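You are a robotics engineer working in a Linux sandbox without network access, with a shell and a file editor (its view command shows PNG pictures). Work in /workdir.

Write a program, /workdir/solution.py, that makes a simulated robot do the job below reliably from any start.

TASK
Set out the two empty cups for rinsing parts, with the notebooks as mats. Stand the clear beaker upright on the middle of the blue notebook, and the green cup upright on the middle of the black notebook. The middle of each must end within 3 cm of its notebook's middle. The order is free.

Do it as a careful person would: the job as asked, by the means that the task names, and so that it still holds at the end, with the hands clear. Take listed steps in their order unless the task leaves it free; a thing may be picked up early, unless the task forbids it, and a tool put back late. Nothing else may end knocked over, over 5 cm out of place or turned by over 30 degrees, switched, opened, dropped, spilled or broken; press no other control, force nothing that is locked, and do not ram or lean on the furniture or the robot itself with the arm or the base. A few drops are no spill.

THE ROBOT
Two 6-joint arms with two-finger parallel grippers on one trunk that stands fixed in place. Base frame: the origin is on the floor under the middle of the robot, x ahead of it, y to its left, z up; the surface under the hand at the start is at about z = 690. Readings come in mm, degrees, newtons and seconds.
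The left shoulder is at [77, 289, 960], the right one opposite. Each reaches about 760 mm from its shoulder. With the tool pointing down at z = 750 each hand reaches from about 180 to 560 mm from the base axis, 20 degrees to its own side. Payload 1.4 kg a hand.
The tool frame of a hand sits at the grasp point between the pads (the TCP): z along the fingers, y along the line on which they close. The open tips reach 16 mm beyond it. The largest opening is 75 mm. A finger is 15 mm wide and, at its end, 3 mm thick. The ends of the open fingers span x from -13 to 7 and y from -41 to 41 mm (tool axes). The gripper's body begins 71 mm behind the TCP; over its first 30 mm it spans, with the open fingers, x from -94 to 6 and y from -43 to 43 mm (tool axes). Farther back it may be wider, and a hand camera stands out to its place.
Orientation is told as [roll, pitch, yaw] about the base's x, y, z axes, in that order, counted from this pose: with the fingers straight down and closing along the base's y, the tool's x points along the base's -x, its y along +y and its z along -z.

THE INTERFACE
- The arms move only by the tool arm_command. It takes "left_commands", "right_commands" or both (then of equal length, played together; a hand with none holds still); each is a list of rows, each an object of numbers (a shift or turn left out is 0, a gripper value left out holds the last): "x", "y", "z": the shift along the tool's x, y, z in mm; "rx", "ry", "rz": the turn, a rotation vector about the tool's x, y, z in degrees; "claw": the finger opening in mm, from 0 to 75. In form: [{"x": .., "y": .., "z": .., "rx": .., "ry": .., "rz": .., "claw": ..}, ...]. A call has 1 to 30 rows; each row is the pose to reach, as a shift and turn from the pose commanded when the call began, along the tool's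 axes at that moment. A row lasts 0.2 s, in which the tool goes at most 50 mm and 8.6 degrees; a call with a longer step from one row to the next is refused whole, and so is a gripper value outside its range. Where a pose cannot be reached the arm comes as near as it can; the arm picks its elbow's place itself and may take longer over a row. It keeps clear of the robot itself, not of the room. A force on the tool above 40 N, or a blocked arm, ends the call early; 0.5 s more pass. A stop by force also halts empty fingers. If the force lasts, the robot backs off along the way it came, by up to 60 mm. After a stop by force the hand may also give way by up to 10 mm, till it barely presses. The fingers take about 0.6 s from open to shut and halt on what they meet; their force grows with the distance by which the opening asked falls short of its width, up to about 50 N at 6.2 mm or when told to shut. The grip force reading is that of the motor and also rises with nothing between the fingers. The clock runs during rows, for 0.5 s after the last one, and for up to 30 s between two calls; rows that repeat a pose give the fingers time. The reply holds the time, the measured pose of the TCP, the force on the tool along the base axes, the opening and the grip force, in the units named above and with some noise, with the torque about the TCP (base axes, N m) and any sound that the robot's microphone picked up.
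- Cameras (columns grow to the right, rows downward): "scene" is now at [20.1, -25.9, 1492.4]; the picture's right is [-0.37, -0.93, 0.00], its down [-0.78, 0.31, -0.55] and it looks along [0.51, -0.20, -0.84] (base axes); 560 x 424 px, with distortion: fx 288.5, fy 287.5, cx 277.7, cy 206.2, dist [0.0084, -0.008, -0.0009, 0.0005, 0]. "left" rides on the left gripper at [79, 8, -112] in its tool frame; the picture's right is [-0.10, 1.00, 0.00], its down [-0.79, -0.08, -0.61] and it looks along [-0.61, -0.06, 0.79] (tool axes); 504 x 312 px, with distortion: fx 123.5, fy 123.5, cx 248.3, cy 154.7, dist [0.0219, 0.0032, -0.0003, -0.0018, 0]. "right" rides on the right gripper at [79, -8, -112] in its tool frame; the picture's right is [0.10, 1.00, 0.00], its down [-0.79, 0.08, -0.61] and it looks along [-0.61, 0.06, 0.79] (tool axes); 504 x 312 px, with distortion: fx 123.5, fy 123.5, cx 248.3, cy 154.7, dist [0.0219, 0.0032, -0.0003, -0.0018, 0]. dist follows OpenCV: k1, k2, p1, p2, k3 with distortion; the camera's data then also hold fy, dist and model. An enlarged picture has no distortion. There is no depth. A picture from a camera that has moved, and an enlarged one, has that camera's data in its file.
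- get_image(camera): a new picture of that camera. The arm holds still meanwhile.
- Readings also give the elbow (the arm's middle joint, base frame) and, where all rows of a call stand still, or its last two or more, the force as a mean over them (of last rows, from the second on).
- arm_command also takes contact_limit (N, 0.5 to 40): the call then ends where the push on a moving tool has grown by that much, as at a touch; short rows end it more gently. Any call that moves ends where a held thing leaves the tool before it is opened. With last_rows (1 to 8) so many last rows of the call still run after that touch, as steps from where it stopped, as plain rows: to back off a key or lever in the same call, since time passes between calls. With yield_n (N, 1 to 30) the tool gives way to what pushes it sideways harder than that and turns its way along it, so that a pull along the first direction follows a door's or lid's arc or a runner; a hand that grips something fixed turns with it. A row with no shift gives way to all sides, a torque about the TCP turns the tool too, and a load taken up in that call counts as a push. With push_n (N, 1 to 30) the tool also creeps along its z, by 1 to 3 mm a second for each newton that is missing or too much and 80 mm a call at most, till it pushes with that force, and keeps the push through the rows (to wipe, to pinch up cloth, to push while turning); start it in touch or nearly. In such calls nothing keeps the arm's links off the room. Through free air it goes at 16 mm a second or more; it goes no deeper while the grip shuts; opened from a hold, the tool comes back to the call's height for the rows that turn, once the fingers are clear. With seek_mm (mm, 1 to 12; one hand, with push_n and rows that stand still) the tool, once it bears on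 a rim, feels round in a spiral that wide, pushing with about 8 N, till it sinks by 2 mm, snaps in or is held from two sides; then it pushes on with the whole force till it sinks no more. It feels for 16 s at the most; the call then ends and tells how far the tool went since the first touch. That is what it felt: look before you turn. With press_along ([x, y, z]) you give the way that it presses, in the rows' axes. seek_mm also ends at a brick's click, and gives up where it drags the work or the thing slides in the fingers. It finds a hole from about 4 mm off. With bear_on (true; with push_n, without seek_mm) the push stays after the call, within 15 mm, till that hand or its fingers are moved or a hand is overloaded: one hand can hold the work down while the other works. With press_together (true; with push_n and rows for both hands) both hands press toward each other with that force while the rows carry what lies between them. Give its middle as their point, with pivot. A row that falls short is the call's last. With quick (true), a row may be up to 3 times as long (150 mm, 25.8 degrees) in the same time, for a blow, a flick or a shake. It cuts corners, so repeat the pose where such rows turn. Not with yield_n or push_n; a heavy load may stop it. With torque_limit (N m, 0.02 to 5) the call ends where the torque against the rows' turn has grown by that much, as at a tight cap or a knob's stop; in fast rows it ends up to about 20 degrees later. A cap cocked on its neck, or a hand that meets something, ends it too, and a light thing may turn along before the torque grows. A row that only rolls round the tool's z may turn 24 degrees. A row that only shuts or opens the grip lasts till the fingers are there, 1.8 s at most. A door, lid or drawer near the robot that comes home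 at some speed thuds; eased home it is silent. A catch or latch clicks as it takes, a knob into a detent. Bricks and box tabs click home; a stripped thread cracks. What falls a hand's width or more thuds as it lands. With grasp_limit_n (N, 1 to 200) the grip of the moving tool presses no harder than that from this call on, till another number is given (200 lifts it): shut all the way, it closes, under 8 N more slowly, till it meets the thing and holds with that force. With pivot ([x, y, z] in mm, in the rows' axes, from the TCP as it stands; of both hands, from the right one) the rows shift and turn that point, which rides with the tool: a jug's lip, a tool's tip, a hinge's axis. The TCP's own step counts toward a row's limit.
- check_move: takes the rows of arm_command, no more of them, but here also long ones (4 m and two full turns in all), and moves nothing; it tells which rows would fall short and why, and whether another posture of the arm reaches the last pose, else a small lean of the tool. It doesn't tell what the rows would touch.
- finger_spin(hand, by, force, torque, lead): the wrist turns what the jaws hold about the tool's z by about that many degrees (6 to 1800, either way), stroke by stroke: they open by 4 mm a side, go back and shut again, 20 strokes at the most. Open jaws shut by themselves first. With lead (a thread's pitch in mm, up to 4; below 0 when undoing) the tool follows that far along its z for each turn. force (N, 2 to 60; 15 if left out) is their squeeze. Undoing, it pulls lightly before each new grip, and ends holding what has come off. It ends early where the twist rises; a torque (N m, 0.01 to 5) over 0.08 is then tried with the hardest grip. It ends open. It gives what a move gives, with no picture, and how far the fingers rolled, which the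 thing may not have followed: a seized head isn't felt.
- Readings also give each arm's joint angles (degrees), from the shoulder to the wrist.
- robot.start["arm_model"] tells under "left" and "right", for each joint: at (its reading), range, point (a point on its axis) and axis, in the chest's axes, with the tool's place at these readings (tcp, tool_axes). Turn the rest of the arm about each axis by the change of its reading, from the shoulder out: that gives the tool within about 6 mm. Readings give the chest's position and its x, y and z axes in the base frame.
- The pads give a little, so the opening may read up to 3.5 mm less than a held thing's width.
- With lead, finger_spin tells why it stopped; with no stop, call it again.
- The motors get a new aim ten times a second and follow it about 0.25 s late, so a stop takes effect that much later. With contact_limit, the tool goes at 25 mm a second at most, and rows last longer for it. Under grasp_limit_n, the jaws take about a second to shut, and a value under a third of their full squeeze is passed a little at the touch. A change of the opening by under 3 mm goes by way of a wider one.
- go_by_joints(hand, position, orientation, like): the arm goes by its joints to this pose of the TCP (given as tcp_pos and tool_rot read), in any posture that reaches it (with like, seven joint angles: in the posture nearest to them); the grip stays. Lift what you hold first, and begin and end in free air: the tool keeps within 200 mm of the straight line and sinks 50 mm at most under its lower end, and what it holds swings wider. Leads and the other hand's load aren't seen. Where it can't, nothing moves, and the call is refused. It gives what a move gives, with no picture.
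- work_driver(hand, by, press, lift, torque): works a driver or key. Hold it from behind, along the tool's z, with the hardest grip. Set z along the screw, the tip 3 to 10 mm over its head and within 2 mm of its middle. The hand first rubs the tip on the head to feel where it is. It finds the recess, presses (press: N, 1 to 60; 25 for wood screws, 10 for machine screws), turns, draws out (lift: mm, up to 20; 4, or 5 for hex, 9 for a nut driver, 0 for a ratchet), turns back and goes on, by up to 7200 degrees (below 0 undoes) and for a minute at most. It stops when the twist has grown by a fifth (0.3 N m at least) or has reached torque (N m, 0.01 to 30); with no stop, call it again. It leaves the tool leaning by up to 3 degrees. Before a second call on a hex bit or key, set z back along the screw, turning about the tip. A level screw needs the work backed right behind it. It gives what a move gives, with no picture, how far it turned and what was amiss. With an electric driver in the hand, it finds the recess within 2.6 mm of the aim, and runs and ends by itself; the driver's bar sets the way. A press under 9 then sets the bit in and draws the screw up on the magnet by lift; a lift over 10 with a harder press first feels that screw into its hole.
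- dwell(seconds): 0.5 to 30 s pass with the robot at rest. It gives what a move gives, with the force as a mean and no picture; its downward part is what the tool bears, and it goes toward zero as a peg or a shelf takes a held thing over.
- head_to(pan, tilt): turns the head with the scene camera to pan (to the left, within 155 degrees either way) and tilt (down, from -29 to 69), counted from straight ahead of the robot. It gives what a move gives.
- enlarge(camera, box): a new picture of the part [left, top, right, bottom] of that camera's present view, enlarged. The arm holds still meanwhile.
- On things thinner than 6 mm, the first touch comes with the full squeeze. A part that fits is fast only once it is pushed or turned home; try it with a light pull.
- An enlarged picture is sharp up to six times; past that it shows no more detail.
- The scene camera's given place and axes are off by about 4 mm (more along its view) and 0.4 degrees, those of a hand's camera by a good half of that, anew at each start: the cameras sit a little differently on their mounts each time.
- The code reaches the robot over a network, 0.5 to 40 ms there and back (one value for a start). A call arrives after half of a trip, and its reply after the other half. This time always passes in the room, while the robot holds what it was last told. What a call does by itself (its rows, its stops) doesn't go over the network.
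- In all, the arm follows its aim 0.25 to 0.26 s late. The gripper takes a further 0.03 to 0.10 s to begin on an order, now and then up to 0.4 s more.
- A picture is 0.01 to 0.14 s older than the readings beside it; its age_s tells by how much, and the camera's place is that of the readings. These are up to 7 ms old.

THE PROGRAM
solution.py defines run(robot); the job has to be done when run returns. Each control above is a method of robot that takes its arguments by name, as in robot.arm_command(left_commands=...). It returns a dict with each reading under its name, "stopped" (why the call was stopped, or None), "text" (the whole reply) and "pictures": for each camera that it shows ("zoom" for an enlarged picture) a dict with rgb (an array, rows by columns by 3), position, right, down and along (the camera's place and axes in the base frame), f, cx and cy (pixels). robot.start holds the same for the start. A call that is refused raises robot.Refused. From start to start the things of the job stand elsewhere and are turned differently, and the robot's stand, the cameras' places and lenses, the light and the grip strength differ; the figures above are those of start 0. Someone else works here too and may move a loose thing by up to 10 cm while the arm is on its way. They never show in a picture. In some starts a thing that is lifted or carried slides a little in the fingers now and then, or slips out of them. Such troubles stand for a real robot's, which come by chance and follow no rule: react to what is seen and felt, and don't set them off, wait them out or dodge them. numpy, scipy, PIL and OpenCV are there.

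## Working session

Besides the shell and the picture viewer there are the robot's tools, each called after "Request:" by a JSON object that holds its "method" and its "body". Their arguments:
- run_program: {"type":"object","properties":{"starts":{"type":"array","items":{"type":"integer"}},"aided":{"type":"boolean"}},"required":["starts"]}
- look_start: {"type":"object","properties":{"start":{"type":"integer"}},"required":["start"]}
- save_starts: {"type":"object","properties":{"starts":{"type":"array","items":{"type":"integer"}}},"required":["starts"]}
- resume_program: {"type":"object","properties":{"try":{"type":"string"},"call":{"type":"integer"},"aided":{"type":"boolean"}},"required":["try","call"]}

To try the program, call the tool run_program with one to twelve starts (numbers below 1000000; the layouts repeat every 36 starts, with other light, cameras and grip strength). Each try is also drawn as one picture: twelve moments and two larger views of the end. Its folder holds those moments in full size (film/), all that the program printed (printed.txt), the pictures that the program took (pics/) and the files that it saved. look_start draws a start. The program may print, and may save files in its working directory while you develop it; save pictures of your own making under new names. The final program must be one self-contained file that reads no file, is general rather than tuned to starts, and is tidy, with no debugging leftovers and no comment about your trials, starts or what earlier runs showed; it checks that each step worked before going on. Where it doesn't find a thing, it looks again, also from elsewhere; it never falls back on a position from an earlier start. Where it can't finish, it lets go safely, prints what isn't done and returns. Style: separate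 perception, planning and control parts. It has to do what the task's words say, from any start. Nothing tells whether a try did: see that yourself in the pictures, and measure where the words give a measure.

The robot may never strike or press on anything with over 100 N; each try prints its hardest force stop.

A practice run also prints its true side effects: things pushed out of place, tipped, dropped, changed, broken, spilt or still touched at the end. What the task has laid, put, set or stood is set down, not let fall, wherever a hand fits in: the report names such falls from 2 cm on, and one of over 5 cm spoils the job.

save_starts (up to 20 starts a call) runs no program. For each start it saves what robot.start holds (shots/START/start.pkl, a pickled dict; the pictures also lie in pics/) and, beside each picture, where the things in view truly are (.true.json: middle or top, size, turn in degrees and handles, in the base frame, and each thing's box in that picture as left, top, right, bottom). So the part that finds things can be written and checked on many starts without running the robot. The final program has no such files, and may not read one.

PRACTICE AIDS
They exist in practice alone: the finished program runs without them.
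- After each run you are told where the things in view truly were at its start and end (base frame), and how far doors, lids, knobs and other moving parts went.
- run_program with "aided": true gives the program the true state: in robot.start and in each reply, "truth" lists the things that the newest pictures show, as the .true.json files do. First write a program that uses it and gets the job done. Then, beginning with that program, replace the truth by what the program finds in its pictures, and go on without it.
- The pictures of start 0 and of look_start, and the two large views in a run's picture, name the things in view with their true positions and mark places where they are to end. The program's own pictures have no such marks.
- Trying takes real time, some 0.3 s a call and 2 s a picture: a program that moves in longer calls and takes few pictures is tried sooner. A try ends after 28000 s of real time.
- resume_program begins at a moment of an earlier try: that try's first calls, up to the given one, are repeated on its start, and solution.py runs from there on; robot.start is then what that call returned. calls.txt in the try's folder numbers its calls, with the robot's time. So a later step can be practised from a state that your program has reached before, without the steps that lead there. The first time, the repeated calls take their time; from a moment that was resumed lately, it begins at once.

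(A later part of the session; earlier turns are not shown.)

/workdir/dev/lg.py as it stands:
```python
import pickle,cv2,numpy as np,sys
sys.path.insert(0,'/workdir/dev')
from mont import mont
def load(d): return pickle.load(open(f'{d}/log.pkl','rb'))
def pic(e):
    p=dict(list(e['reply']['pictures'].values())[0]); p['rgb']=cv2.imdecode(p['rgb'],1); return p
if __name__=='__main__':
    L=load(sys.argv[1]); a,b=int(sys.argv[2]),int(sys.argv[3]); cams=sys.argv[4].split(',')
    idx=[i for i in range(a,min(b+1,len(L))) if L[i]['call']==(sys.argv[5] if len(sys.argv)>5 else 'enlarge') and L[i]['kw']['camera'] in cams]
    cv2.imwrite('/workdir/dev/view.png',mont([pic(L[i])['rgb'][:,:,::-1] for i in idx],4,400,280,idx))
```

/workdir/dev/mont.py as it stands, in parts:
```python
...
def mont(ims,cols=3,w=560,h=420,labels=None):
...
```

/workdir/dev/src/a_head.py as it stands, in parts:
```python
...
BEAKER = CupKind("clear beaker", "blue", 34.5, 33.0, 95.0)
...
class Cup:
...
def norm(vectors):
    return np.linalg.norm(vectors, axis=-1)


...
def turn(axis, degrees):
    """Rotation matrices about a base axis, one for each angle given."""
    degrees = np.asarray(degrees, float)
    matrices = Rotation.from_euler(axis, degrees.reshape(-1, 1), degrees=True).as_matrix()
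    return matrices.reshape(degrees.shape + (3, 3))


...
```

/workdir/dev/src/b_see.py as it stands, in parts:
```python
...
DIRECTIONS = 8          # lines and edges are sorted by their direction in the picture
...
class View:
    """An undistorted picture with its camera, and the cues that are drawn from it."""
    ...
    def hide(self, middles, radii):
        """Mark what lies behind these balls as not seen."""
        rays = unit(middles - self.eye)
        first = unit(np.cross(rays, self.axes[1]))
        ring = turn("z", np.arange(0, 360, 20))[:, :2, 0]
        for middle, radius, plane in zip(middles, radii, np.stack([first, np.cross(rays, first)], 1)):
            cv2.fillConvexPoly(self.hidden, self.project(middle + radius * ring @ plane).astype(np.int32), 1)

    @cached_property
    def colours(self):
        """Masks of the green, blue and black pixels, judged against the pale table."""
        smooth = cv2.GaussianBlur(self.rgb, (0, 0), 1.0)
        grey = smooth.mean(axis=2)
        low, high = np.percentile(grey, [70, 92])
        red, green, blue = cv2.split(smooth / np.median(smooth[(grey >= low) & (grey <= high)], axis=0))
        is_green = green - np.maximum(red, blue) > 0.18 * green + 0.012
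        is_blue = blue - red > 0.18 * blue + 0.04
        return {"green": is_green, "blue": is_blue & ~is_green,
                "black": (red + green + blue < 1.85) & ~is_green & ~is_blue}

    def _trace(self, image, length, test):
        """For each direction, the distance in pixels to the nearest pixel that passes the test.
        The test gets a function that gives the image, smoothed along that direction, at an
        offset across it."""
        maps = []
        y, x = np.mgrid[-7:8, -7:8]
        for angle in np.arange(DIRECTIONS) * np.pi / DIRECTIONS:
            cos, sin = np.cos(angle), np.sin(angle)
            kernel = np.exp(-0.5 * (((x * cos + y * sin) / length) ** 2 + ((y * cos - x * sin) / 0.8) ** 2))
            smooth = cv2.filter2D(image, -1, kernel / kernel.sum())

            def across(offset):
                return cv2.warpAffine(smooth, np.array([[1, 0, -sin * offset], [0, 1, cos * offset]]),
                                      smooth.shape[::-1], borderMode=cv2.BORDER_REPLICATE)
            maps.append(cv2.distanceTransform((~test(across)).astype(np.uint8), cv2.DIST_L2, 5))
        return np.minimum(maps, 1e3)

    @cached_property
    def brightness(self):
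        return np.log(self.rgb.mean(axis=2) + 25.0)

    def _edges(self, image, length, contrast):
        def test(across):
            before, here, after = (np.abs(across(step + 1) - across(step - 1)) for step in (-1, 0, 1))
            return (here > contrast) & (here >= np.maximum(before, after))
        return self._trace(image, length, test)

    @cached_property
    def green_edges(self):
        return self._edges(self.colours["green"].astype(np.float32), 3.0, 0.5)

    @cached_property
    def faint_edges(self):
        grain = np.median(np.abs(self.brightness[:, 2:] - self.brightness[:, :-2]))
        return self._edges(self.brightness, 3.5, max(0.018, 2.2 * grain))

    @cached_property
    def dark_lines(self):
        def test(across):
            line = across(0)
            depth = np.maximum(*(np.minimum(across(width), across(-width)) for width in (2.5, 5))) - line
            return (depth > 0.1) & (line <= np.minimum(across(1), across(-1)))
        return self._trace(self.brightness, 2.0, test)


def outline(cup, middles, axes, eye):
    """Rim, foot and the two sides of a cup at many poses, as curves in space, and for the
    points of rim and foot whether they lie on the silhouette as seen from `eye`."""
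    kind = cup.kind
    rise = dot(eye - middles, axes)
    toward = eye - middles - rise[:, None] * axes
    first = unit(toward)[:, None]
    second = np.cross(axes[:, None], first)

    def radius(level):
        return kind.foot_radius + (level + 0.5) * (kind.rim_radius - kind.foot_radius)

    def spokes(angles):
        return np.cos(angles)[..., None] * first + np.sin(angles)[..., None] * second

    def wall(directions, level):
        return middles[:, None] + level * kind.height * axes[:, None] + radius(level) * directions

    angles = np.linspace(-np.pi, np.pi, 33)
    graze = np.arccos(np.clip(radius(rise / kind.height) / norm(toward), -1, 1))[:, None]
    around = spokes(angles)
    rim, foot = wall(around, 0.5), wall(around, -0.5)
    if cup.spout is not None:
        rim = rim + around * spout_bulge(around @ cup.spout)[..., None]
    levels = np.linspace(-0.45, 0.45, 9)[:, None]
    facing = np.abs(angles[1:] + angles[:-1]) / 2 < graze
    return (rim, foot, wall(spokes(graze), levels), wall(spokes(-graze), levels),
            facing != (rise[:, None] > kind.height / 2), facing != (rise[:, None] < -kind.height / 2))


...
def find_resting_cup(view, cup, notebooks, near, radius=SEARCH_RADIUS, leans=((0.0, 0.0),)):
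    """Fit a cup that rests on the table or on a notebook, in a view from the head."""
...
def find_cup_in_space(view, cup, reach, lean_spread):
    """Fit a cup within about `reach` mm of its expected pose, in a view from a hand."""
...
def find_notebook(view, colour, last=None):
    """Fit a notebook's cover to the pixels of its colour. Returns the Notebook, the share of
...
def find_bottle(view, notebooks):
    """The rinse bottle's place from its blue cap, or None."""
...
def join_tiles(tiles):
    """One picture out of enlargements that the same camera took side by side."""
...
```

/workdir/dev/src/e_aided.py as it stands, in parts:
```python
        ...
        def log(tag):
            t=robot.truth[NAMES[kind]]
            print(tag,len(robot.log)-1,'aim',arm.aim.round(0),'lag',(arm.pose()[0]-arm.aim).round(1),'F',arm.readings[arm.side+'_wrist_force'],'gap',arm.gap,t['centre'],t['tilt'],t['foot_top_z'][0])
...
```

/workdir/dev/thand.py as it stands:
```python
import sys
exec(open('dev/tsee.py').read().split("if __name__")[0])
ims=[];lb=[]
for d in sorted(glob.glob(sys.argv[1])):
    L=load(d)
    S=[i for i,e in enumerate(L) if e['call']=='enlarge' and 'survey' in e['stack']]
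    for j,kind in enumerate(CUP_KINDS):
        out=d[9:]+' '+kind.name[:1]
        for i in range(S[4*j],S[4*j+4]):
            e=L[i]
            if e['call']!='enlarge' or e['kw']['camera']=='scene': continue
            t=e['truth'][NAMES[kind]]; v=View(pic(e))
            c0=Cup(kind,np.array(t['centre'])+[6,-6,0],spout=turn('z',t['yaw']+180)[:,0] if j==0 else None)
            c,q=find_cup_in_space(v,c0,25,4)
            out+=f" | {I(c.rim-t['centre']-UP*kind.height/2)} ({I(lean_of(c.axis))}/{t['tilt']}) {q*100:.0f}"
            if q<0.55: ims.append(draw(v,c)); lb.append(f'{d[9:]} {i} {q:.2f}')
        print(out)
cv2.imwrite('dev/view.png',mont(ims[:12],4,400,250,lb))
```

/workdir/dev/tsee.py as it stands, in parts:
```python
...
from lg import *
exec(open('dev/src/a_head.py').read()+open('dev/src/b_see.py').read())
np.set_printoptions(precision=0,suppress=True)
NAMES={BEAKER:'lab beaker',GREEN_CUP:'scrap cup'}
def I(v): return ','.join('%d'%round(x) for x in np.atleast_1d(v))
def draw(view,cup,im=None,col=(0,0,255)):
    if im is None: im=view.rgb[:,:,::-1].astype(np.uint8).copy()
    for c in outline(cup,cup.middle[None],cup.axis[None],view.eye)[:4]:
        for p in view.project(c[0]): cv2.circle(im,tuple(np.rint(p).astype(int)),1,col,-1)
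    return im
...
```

View /workdir/dev/view.png

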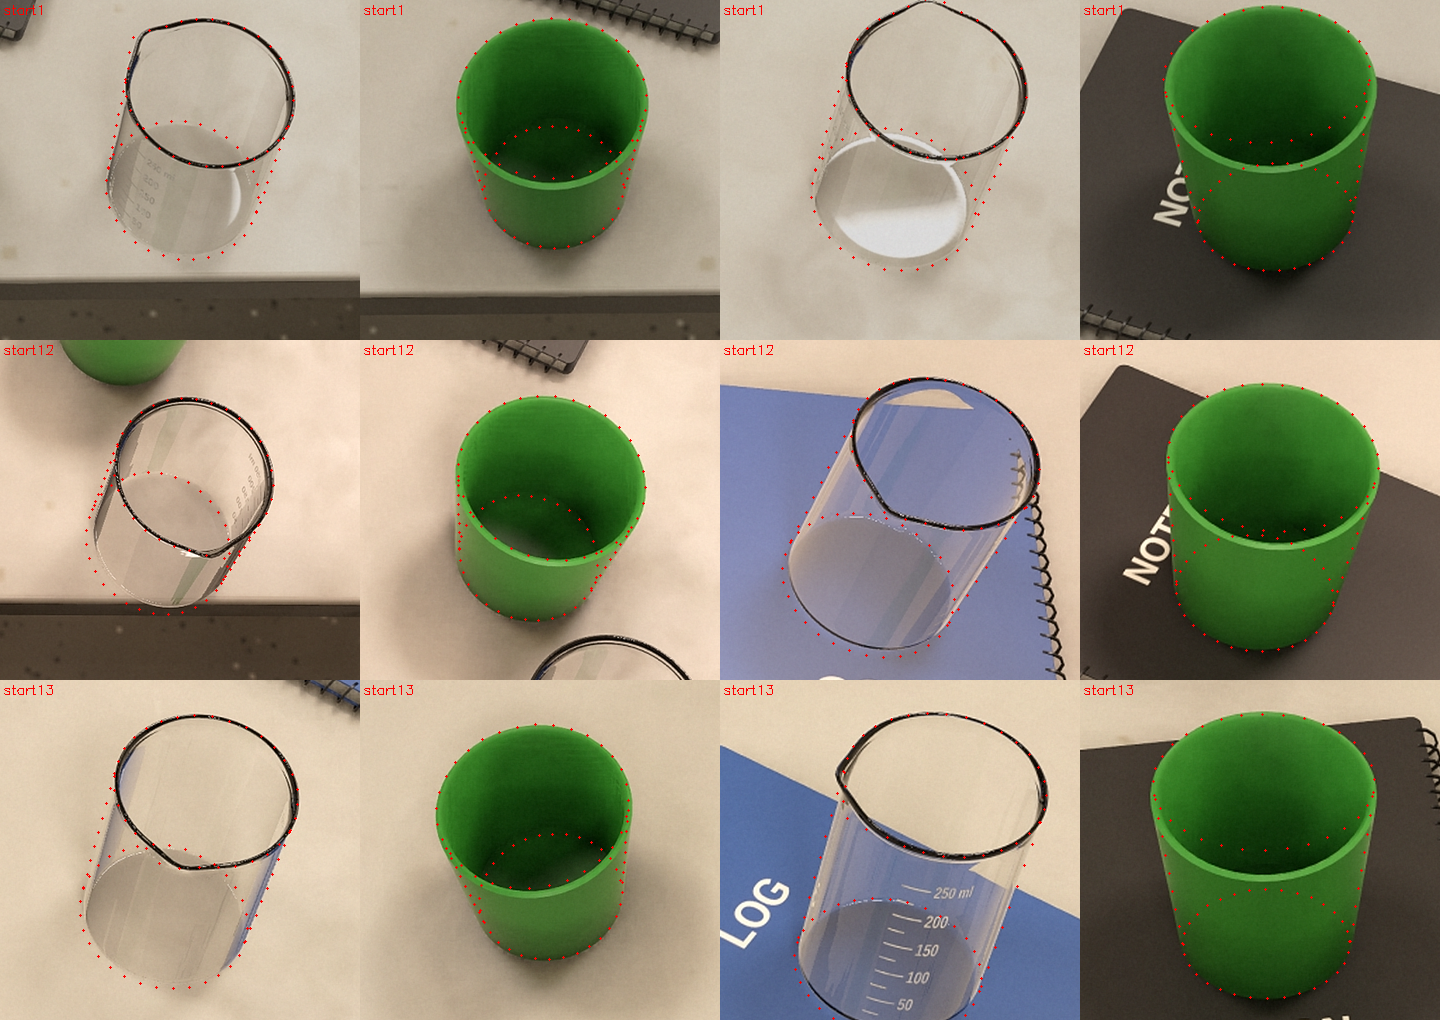

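```bash
cd /workdir; python3 - <<'E'
s=open('dev/src/b_see.py').read()
a=s.index("    def _trace("); b=s.index("def outline(")
s=s[:a]+'''    @cached_property
    def brightness(self):
        return np.log(self.rgb.mean(axis=2) + 25.0)

    @cached_property
    def green_edges(self):
        return trace(self.colours["green"].astype(np.float32), 3.0, edge_strength, 0.5)

    @cached_property
    def faint_edges(self):
        grain = np.median(np.abs(self.brightness[:, 2:] - self.brightness[:, :-2]))
        return trace(self.brightness, 3.5, edge_strength, max(0.018, 2.2 * grain))

    @cached_property
    def dark_lines(self):
        return trace(self.brightness, 2.5, line_strength, 0.1)


def edge_strength(across):
    """Height of a step across the line, and where it peaks."""
    before, here, after = (np.abs(across(offset + 1) - across(offset - 1)) for offset in (-1, 0, 1))
    return here, here >= np.maximum(before, after)


def line_strength(across):
    """How much darker a line is than both its sides, and where it is darkest."""
    line = across(0)
    sides = np.maximum(*(np.minimum(across(width), across(-width)) for width in (2.5, 5)))
    return sides - line, line <= np.minimum(across(1), across(-1))


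def trace(image, length, strength_of, threshold):
    """For each direction, every pixel's distance to the nearest edge or line that runs so.
    `strength_of` gets the image, smoothed along the direction, as a function of a shift across."""
    y, x = np.mgrid[-7:8, -7:8]
    found = []
    for angle in np.arange(DIRECTIONS) * np.pi / DIRECTIONS:
        cos, sin = np.cos(angle), np.sin(angle)
        kernel = np.exp(-0.5 * (((x * cos + y * sin) / length) ** 2 + ((y * cos - x * sin) / 0.8) ** 2))
        smooth = cv2.filter2D(image, -1, kernel / kernel.sum())
        found.append(strength_of(lambda offset: cv2.warpAffine(
            smooth, np.array([[1, 0, -sin * offset], [0, 1, cos * offset]]), smooth.shape[::-1],
            borderMode=cv2.BORDER_REPLICATE)))
    needed = np.maximum(threshold, 0.8 * np.max([strength for strength, _ in found], axis=0))
    return np.minimum([cv2.distanceTransform(np.uint8(~(peak & (strength > needed))), cv2.DIST_L2, 5)
                       for strength, peak in found], 1e3)


'''+s[b:]
open('dev/src/b_see.py','w').write(s)
E
sed -i 's/^cv2.imwrite/if ims: cv2.imwrite/' dev/thand.py
cat > dev/tneg.py <<'E'
import sys
exec(open('dev/tsee.py').read().split("if __name__")[0])
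for d in sorted(glob.glob(sys.argv[1])):
    L=load(d); kind=BEAKER
    e=[e for e in L if e['call']=='enlarge' and e['kw']['camera']!='scene'][0]
    t=e['truth'][NAMES[kind]]; v=View(pic(e)); out=d[9:]
    for off in [[0,0,0]]+list(75*turn('z',np.arange(0,360,45.))[:,:,0]):
        c0=Cup(kind,np.array(t['centre'])+off,spout=turn('z',t['yaw']+180)[:,0])
        c,q=find_cup_in_space(v,c0,25,4)
        out+=f" {q*100:.0f}"+('*' if norm(c.middle-t['centre'])<22 else '')
    S=[e for e in L if e['call']=='enlarge' and 'survey' in e['stack']]
    v=View(join_tiles([pic(S[0]),pic(S[1])])); books={c:find_notebook(v,c)[0] for c in ('blue','black')}
    c,q=find_resting_cup(v,Cup(kind,np.zeros(3)),books,None); v.hide(c.middle[None],[70]); c,q2=find_resting_cup(v,c,books,None)
    print(out,'scene',round(q,2),'false',round(q2,2),I(c.middle),find_bottle(v,books))
E
export OMP_NUM_THREADS=1 OPENBLAS_NUM_THREADS=1; (python3 dev/thand.py 'runs/006*' | grep " c " > dev/o1.txt &  python3 dev/tneg.py 'runs/006*'; wait); cat dev/o1.txt
```

```text
start1 69* 39 40 27 49 32 44 38 77 scene 0.92 false 0.42 506,-541,741 [ 512. -548.]
start12 78* 34 20 21 38 27 25 36 43 scene 0.89 false 0.31 910,233,742 [ 388. -542.]
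start13 68* 39 41 31 23 32 34 34 25 scene 0.88 false 0.29 227,582,738 [ 440. -450.]
start2 85* 36 17 21 26 11 35 41 26 scene 0.91 false 0.2 238,612,740 [ 450. -472.]
start23 76* 34 82 52 44 27 24 28 43 scene 0.89 false 0.45 481,-169,744 [ 505. -180.]
start29 82* 17 29 23 24 29 22 23 67* scene 0.89 false 0.41 420,-145,740 [ 445. -155.]
start3 91* 45 63* 31 35 24 24 19 33 scene 0.85 false 0.21 258,624,738 [ 505. -462.]
start35 87* 33 31 28 33 10 20 28 21 scene 0.89 false 0.22 286,637,738 [ 492. -590.]
start4 76* 34 31 25 28 19 24 42 23 scene 0.85 false 0.2 218,598,742 [ 442. -515.]
start5 81* 34 24 26 38 18 24 30 15 scene 0.89 false 0.25 923,248,738 [ 408. -442.]
start6 78* 25 43 30 28 0 17 29 26 scene 0.9 false 0.46 476,664,743 [ 382. -370.]
start7 73* 38 37 41 32 30 19 37 40 scene 0.85 false 0.33 203,-441,745 [ 408. -375.]
start1 c | 2,-4,-11 (3,1/0) 69 | 5,-4,-11 (2,0/0) 68 | 4,-3,-10 (3,0/2) 56
start12 c | 4,1,-2 (-1,0/0) 78 | 3,3,0 (-1,0/0) 92 | 1,4,0 (-1,1/0) 82 | 2,1,0 (-1,-3/4) 74 | 0,-2,-2 (-4,-2/5) 67 | -2,-4,-2 (-3,-1/5) 69 | 3,1,-2 (0,1/0) 76
start13 c | 6,3,14 (-4,-1/0) 68 | 2,2,15 (-3,-1/0) 58 | -1,4,14 (-9,-2/8) 67 | 5,-2,13 (-10,3/10) 74 | 3,-1,12 (-12,4/12) 74 | 3,-3,15 (-6,2/2) 73
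start2 c | 4,3,-4 (1,-1/0) 85 | 7,1,-5 (1,-1/0) 78 | 6,4,-4 (1,1/2) 80 | 5,-2,-2 (-1,1/2) 60 | 3,-1,-2 (-2,1/2) 63 | 5,-4,-2 (0,-2/0) 59
start23 c | 0,-14,11 (-2,4/0) 76 | 0,-10,11 (0,5/0) 66 | 1,-12,11 (-1,3/2) 62 | 15,-6,6 (-4,6/16) 73 | 3,-2,5 (-5,7/17) 72 | 1,0,13 (-5,9/7) 72
start29 c | 6,1,-8 (0,-1/0) 82 | 7,-3,-8 (0,-1/0) 66 | 14,-9,-15 (9,-9/3) 77 | 12,1,15 (0,-3/3) 61 | 5,6,-8 (-2,2/5) 61 | 18,-9,-14 (7,-7/0) 61
start3 c | 5,5,0 (-2,1/0) 91 | 4,9,0 (-2,1/0) 70 | 7,10,-1 (1,1/3) 67 | 5,3,1 (-5,1/3) 70 | 1,3,0 (-8,1/7) 71 | 8,6,1 (-2,2/0) 75
start35 c | 5,9,5 (-3,0/0) 87 | 3,5,4 (-3,1/0) 67 | 4,1,6 (-3,1/0) 82 | 2,2,4 (-3,1/0) 81 | 5,4,4 (0,2/3) 75 | 3,2,5 (-2,2/1) 73 | 1,2,4 (-3,2/1) 71 | 3,1,5 (-3,1/0) 78
start4 c | 4,0,-3 (-2,2/0) 76 | 5,4,-5 (0,2/0) 71 | 6,2,-4 (1,1/2) 65 | 14,1,-11 (3,2/2) 64 | 10,-2,-8 (8,2/2) 57 | 9,2,-8 (-1,4/0) 59
start5 c | -2,2,-1 (0,0/0) 80 | 8,0,-6 (8,-1/0) 71 | 13,0,-7 (10,-1/2) 73 | 3,-1,7 (5,0/3) 72 | 0,-2,6 (4,-1/4) 76 | -1,-1,7 (4,-1/0) 83
start6 c | 3,11,9 (-4,0/0) 78 | 1,10,7 (-3,-1/0) 71 | 2,13,9 (-3,2/2) 70 | 20,-29,25 (2,1/1) 71 | -2,9,10 (-6,1/1) 65 | -1,9,11 (-4,0/0) 66
start7 c | 3,3,5 (-4,0/0) 73 | 1,9,3 (-2,2/0) 73 | 5,7,4 (1,1/4) 71 | 2,5,6 (-1,1/3) 72 | 0,5,6 (-2,1/3) 72 | 0,7,7 (-3,3/0) 73
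```

```bash
cd /workdir; cat > dev/t1.py <<'E'
import sys
exec(open('dev/tsee.py').read().split("if __name__")[0])
ims=[];lb=[]
for s,n,off in ((1,0,[53,-53,0]),(23,0,[53,53,0]),(6,3,[6,-6,0]),(29,2,[6,-6,0]),(29,3,[6,-6,0]),(5,1,[6,-6,0])):
    L=load(f'runs/006_start{s}'); kind=BEAKER
    e=[e for e in L if e['call']=='enlarge' and e['kw']['camera']!='scene'][n]
    t=e['truth'][NAMES[kind]]; v=View(pic(e))
    c,q=find_cup_in_space(v,Cup(kind,np.array(t['centre'])+off,spout=turn('z',t['yaw']+180)[:,0]),25,4)
    im=v.rgb[:,:,::-1].astype(np.uint8).copy(); im[v.faint_edges.min(0)==0]=(0,200,0); im[v.dark_lines.min(0)==0]=(255,255,0)
    ims.append(draw(v,c,im)); lb.append(f"{s} {q:.2f} {I(c.middle-t['centre'])}")
cv2.imwrite('dev/view.png',mont(ims,3,504,313,lb))
E
python3 dev/t1.py
```

```text
(no output)
```

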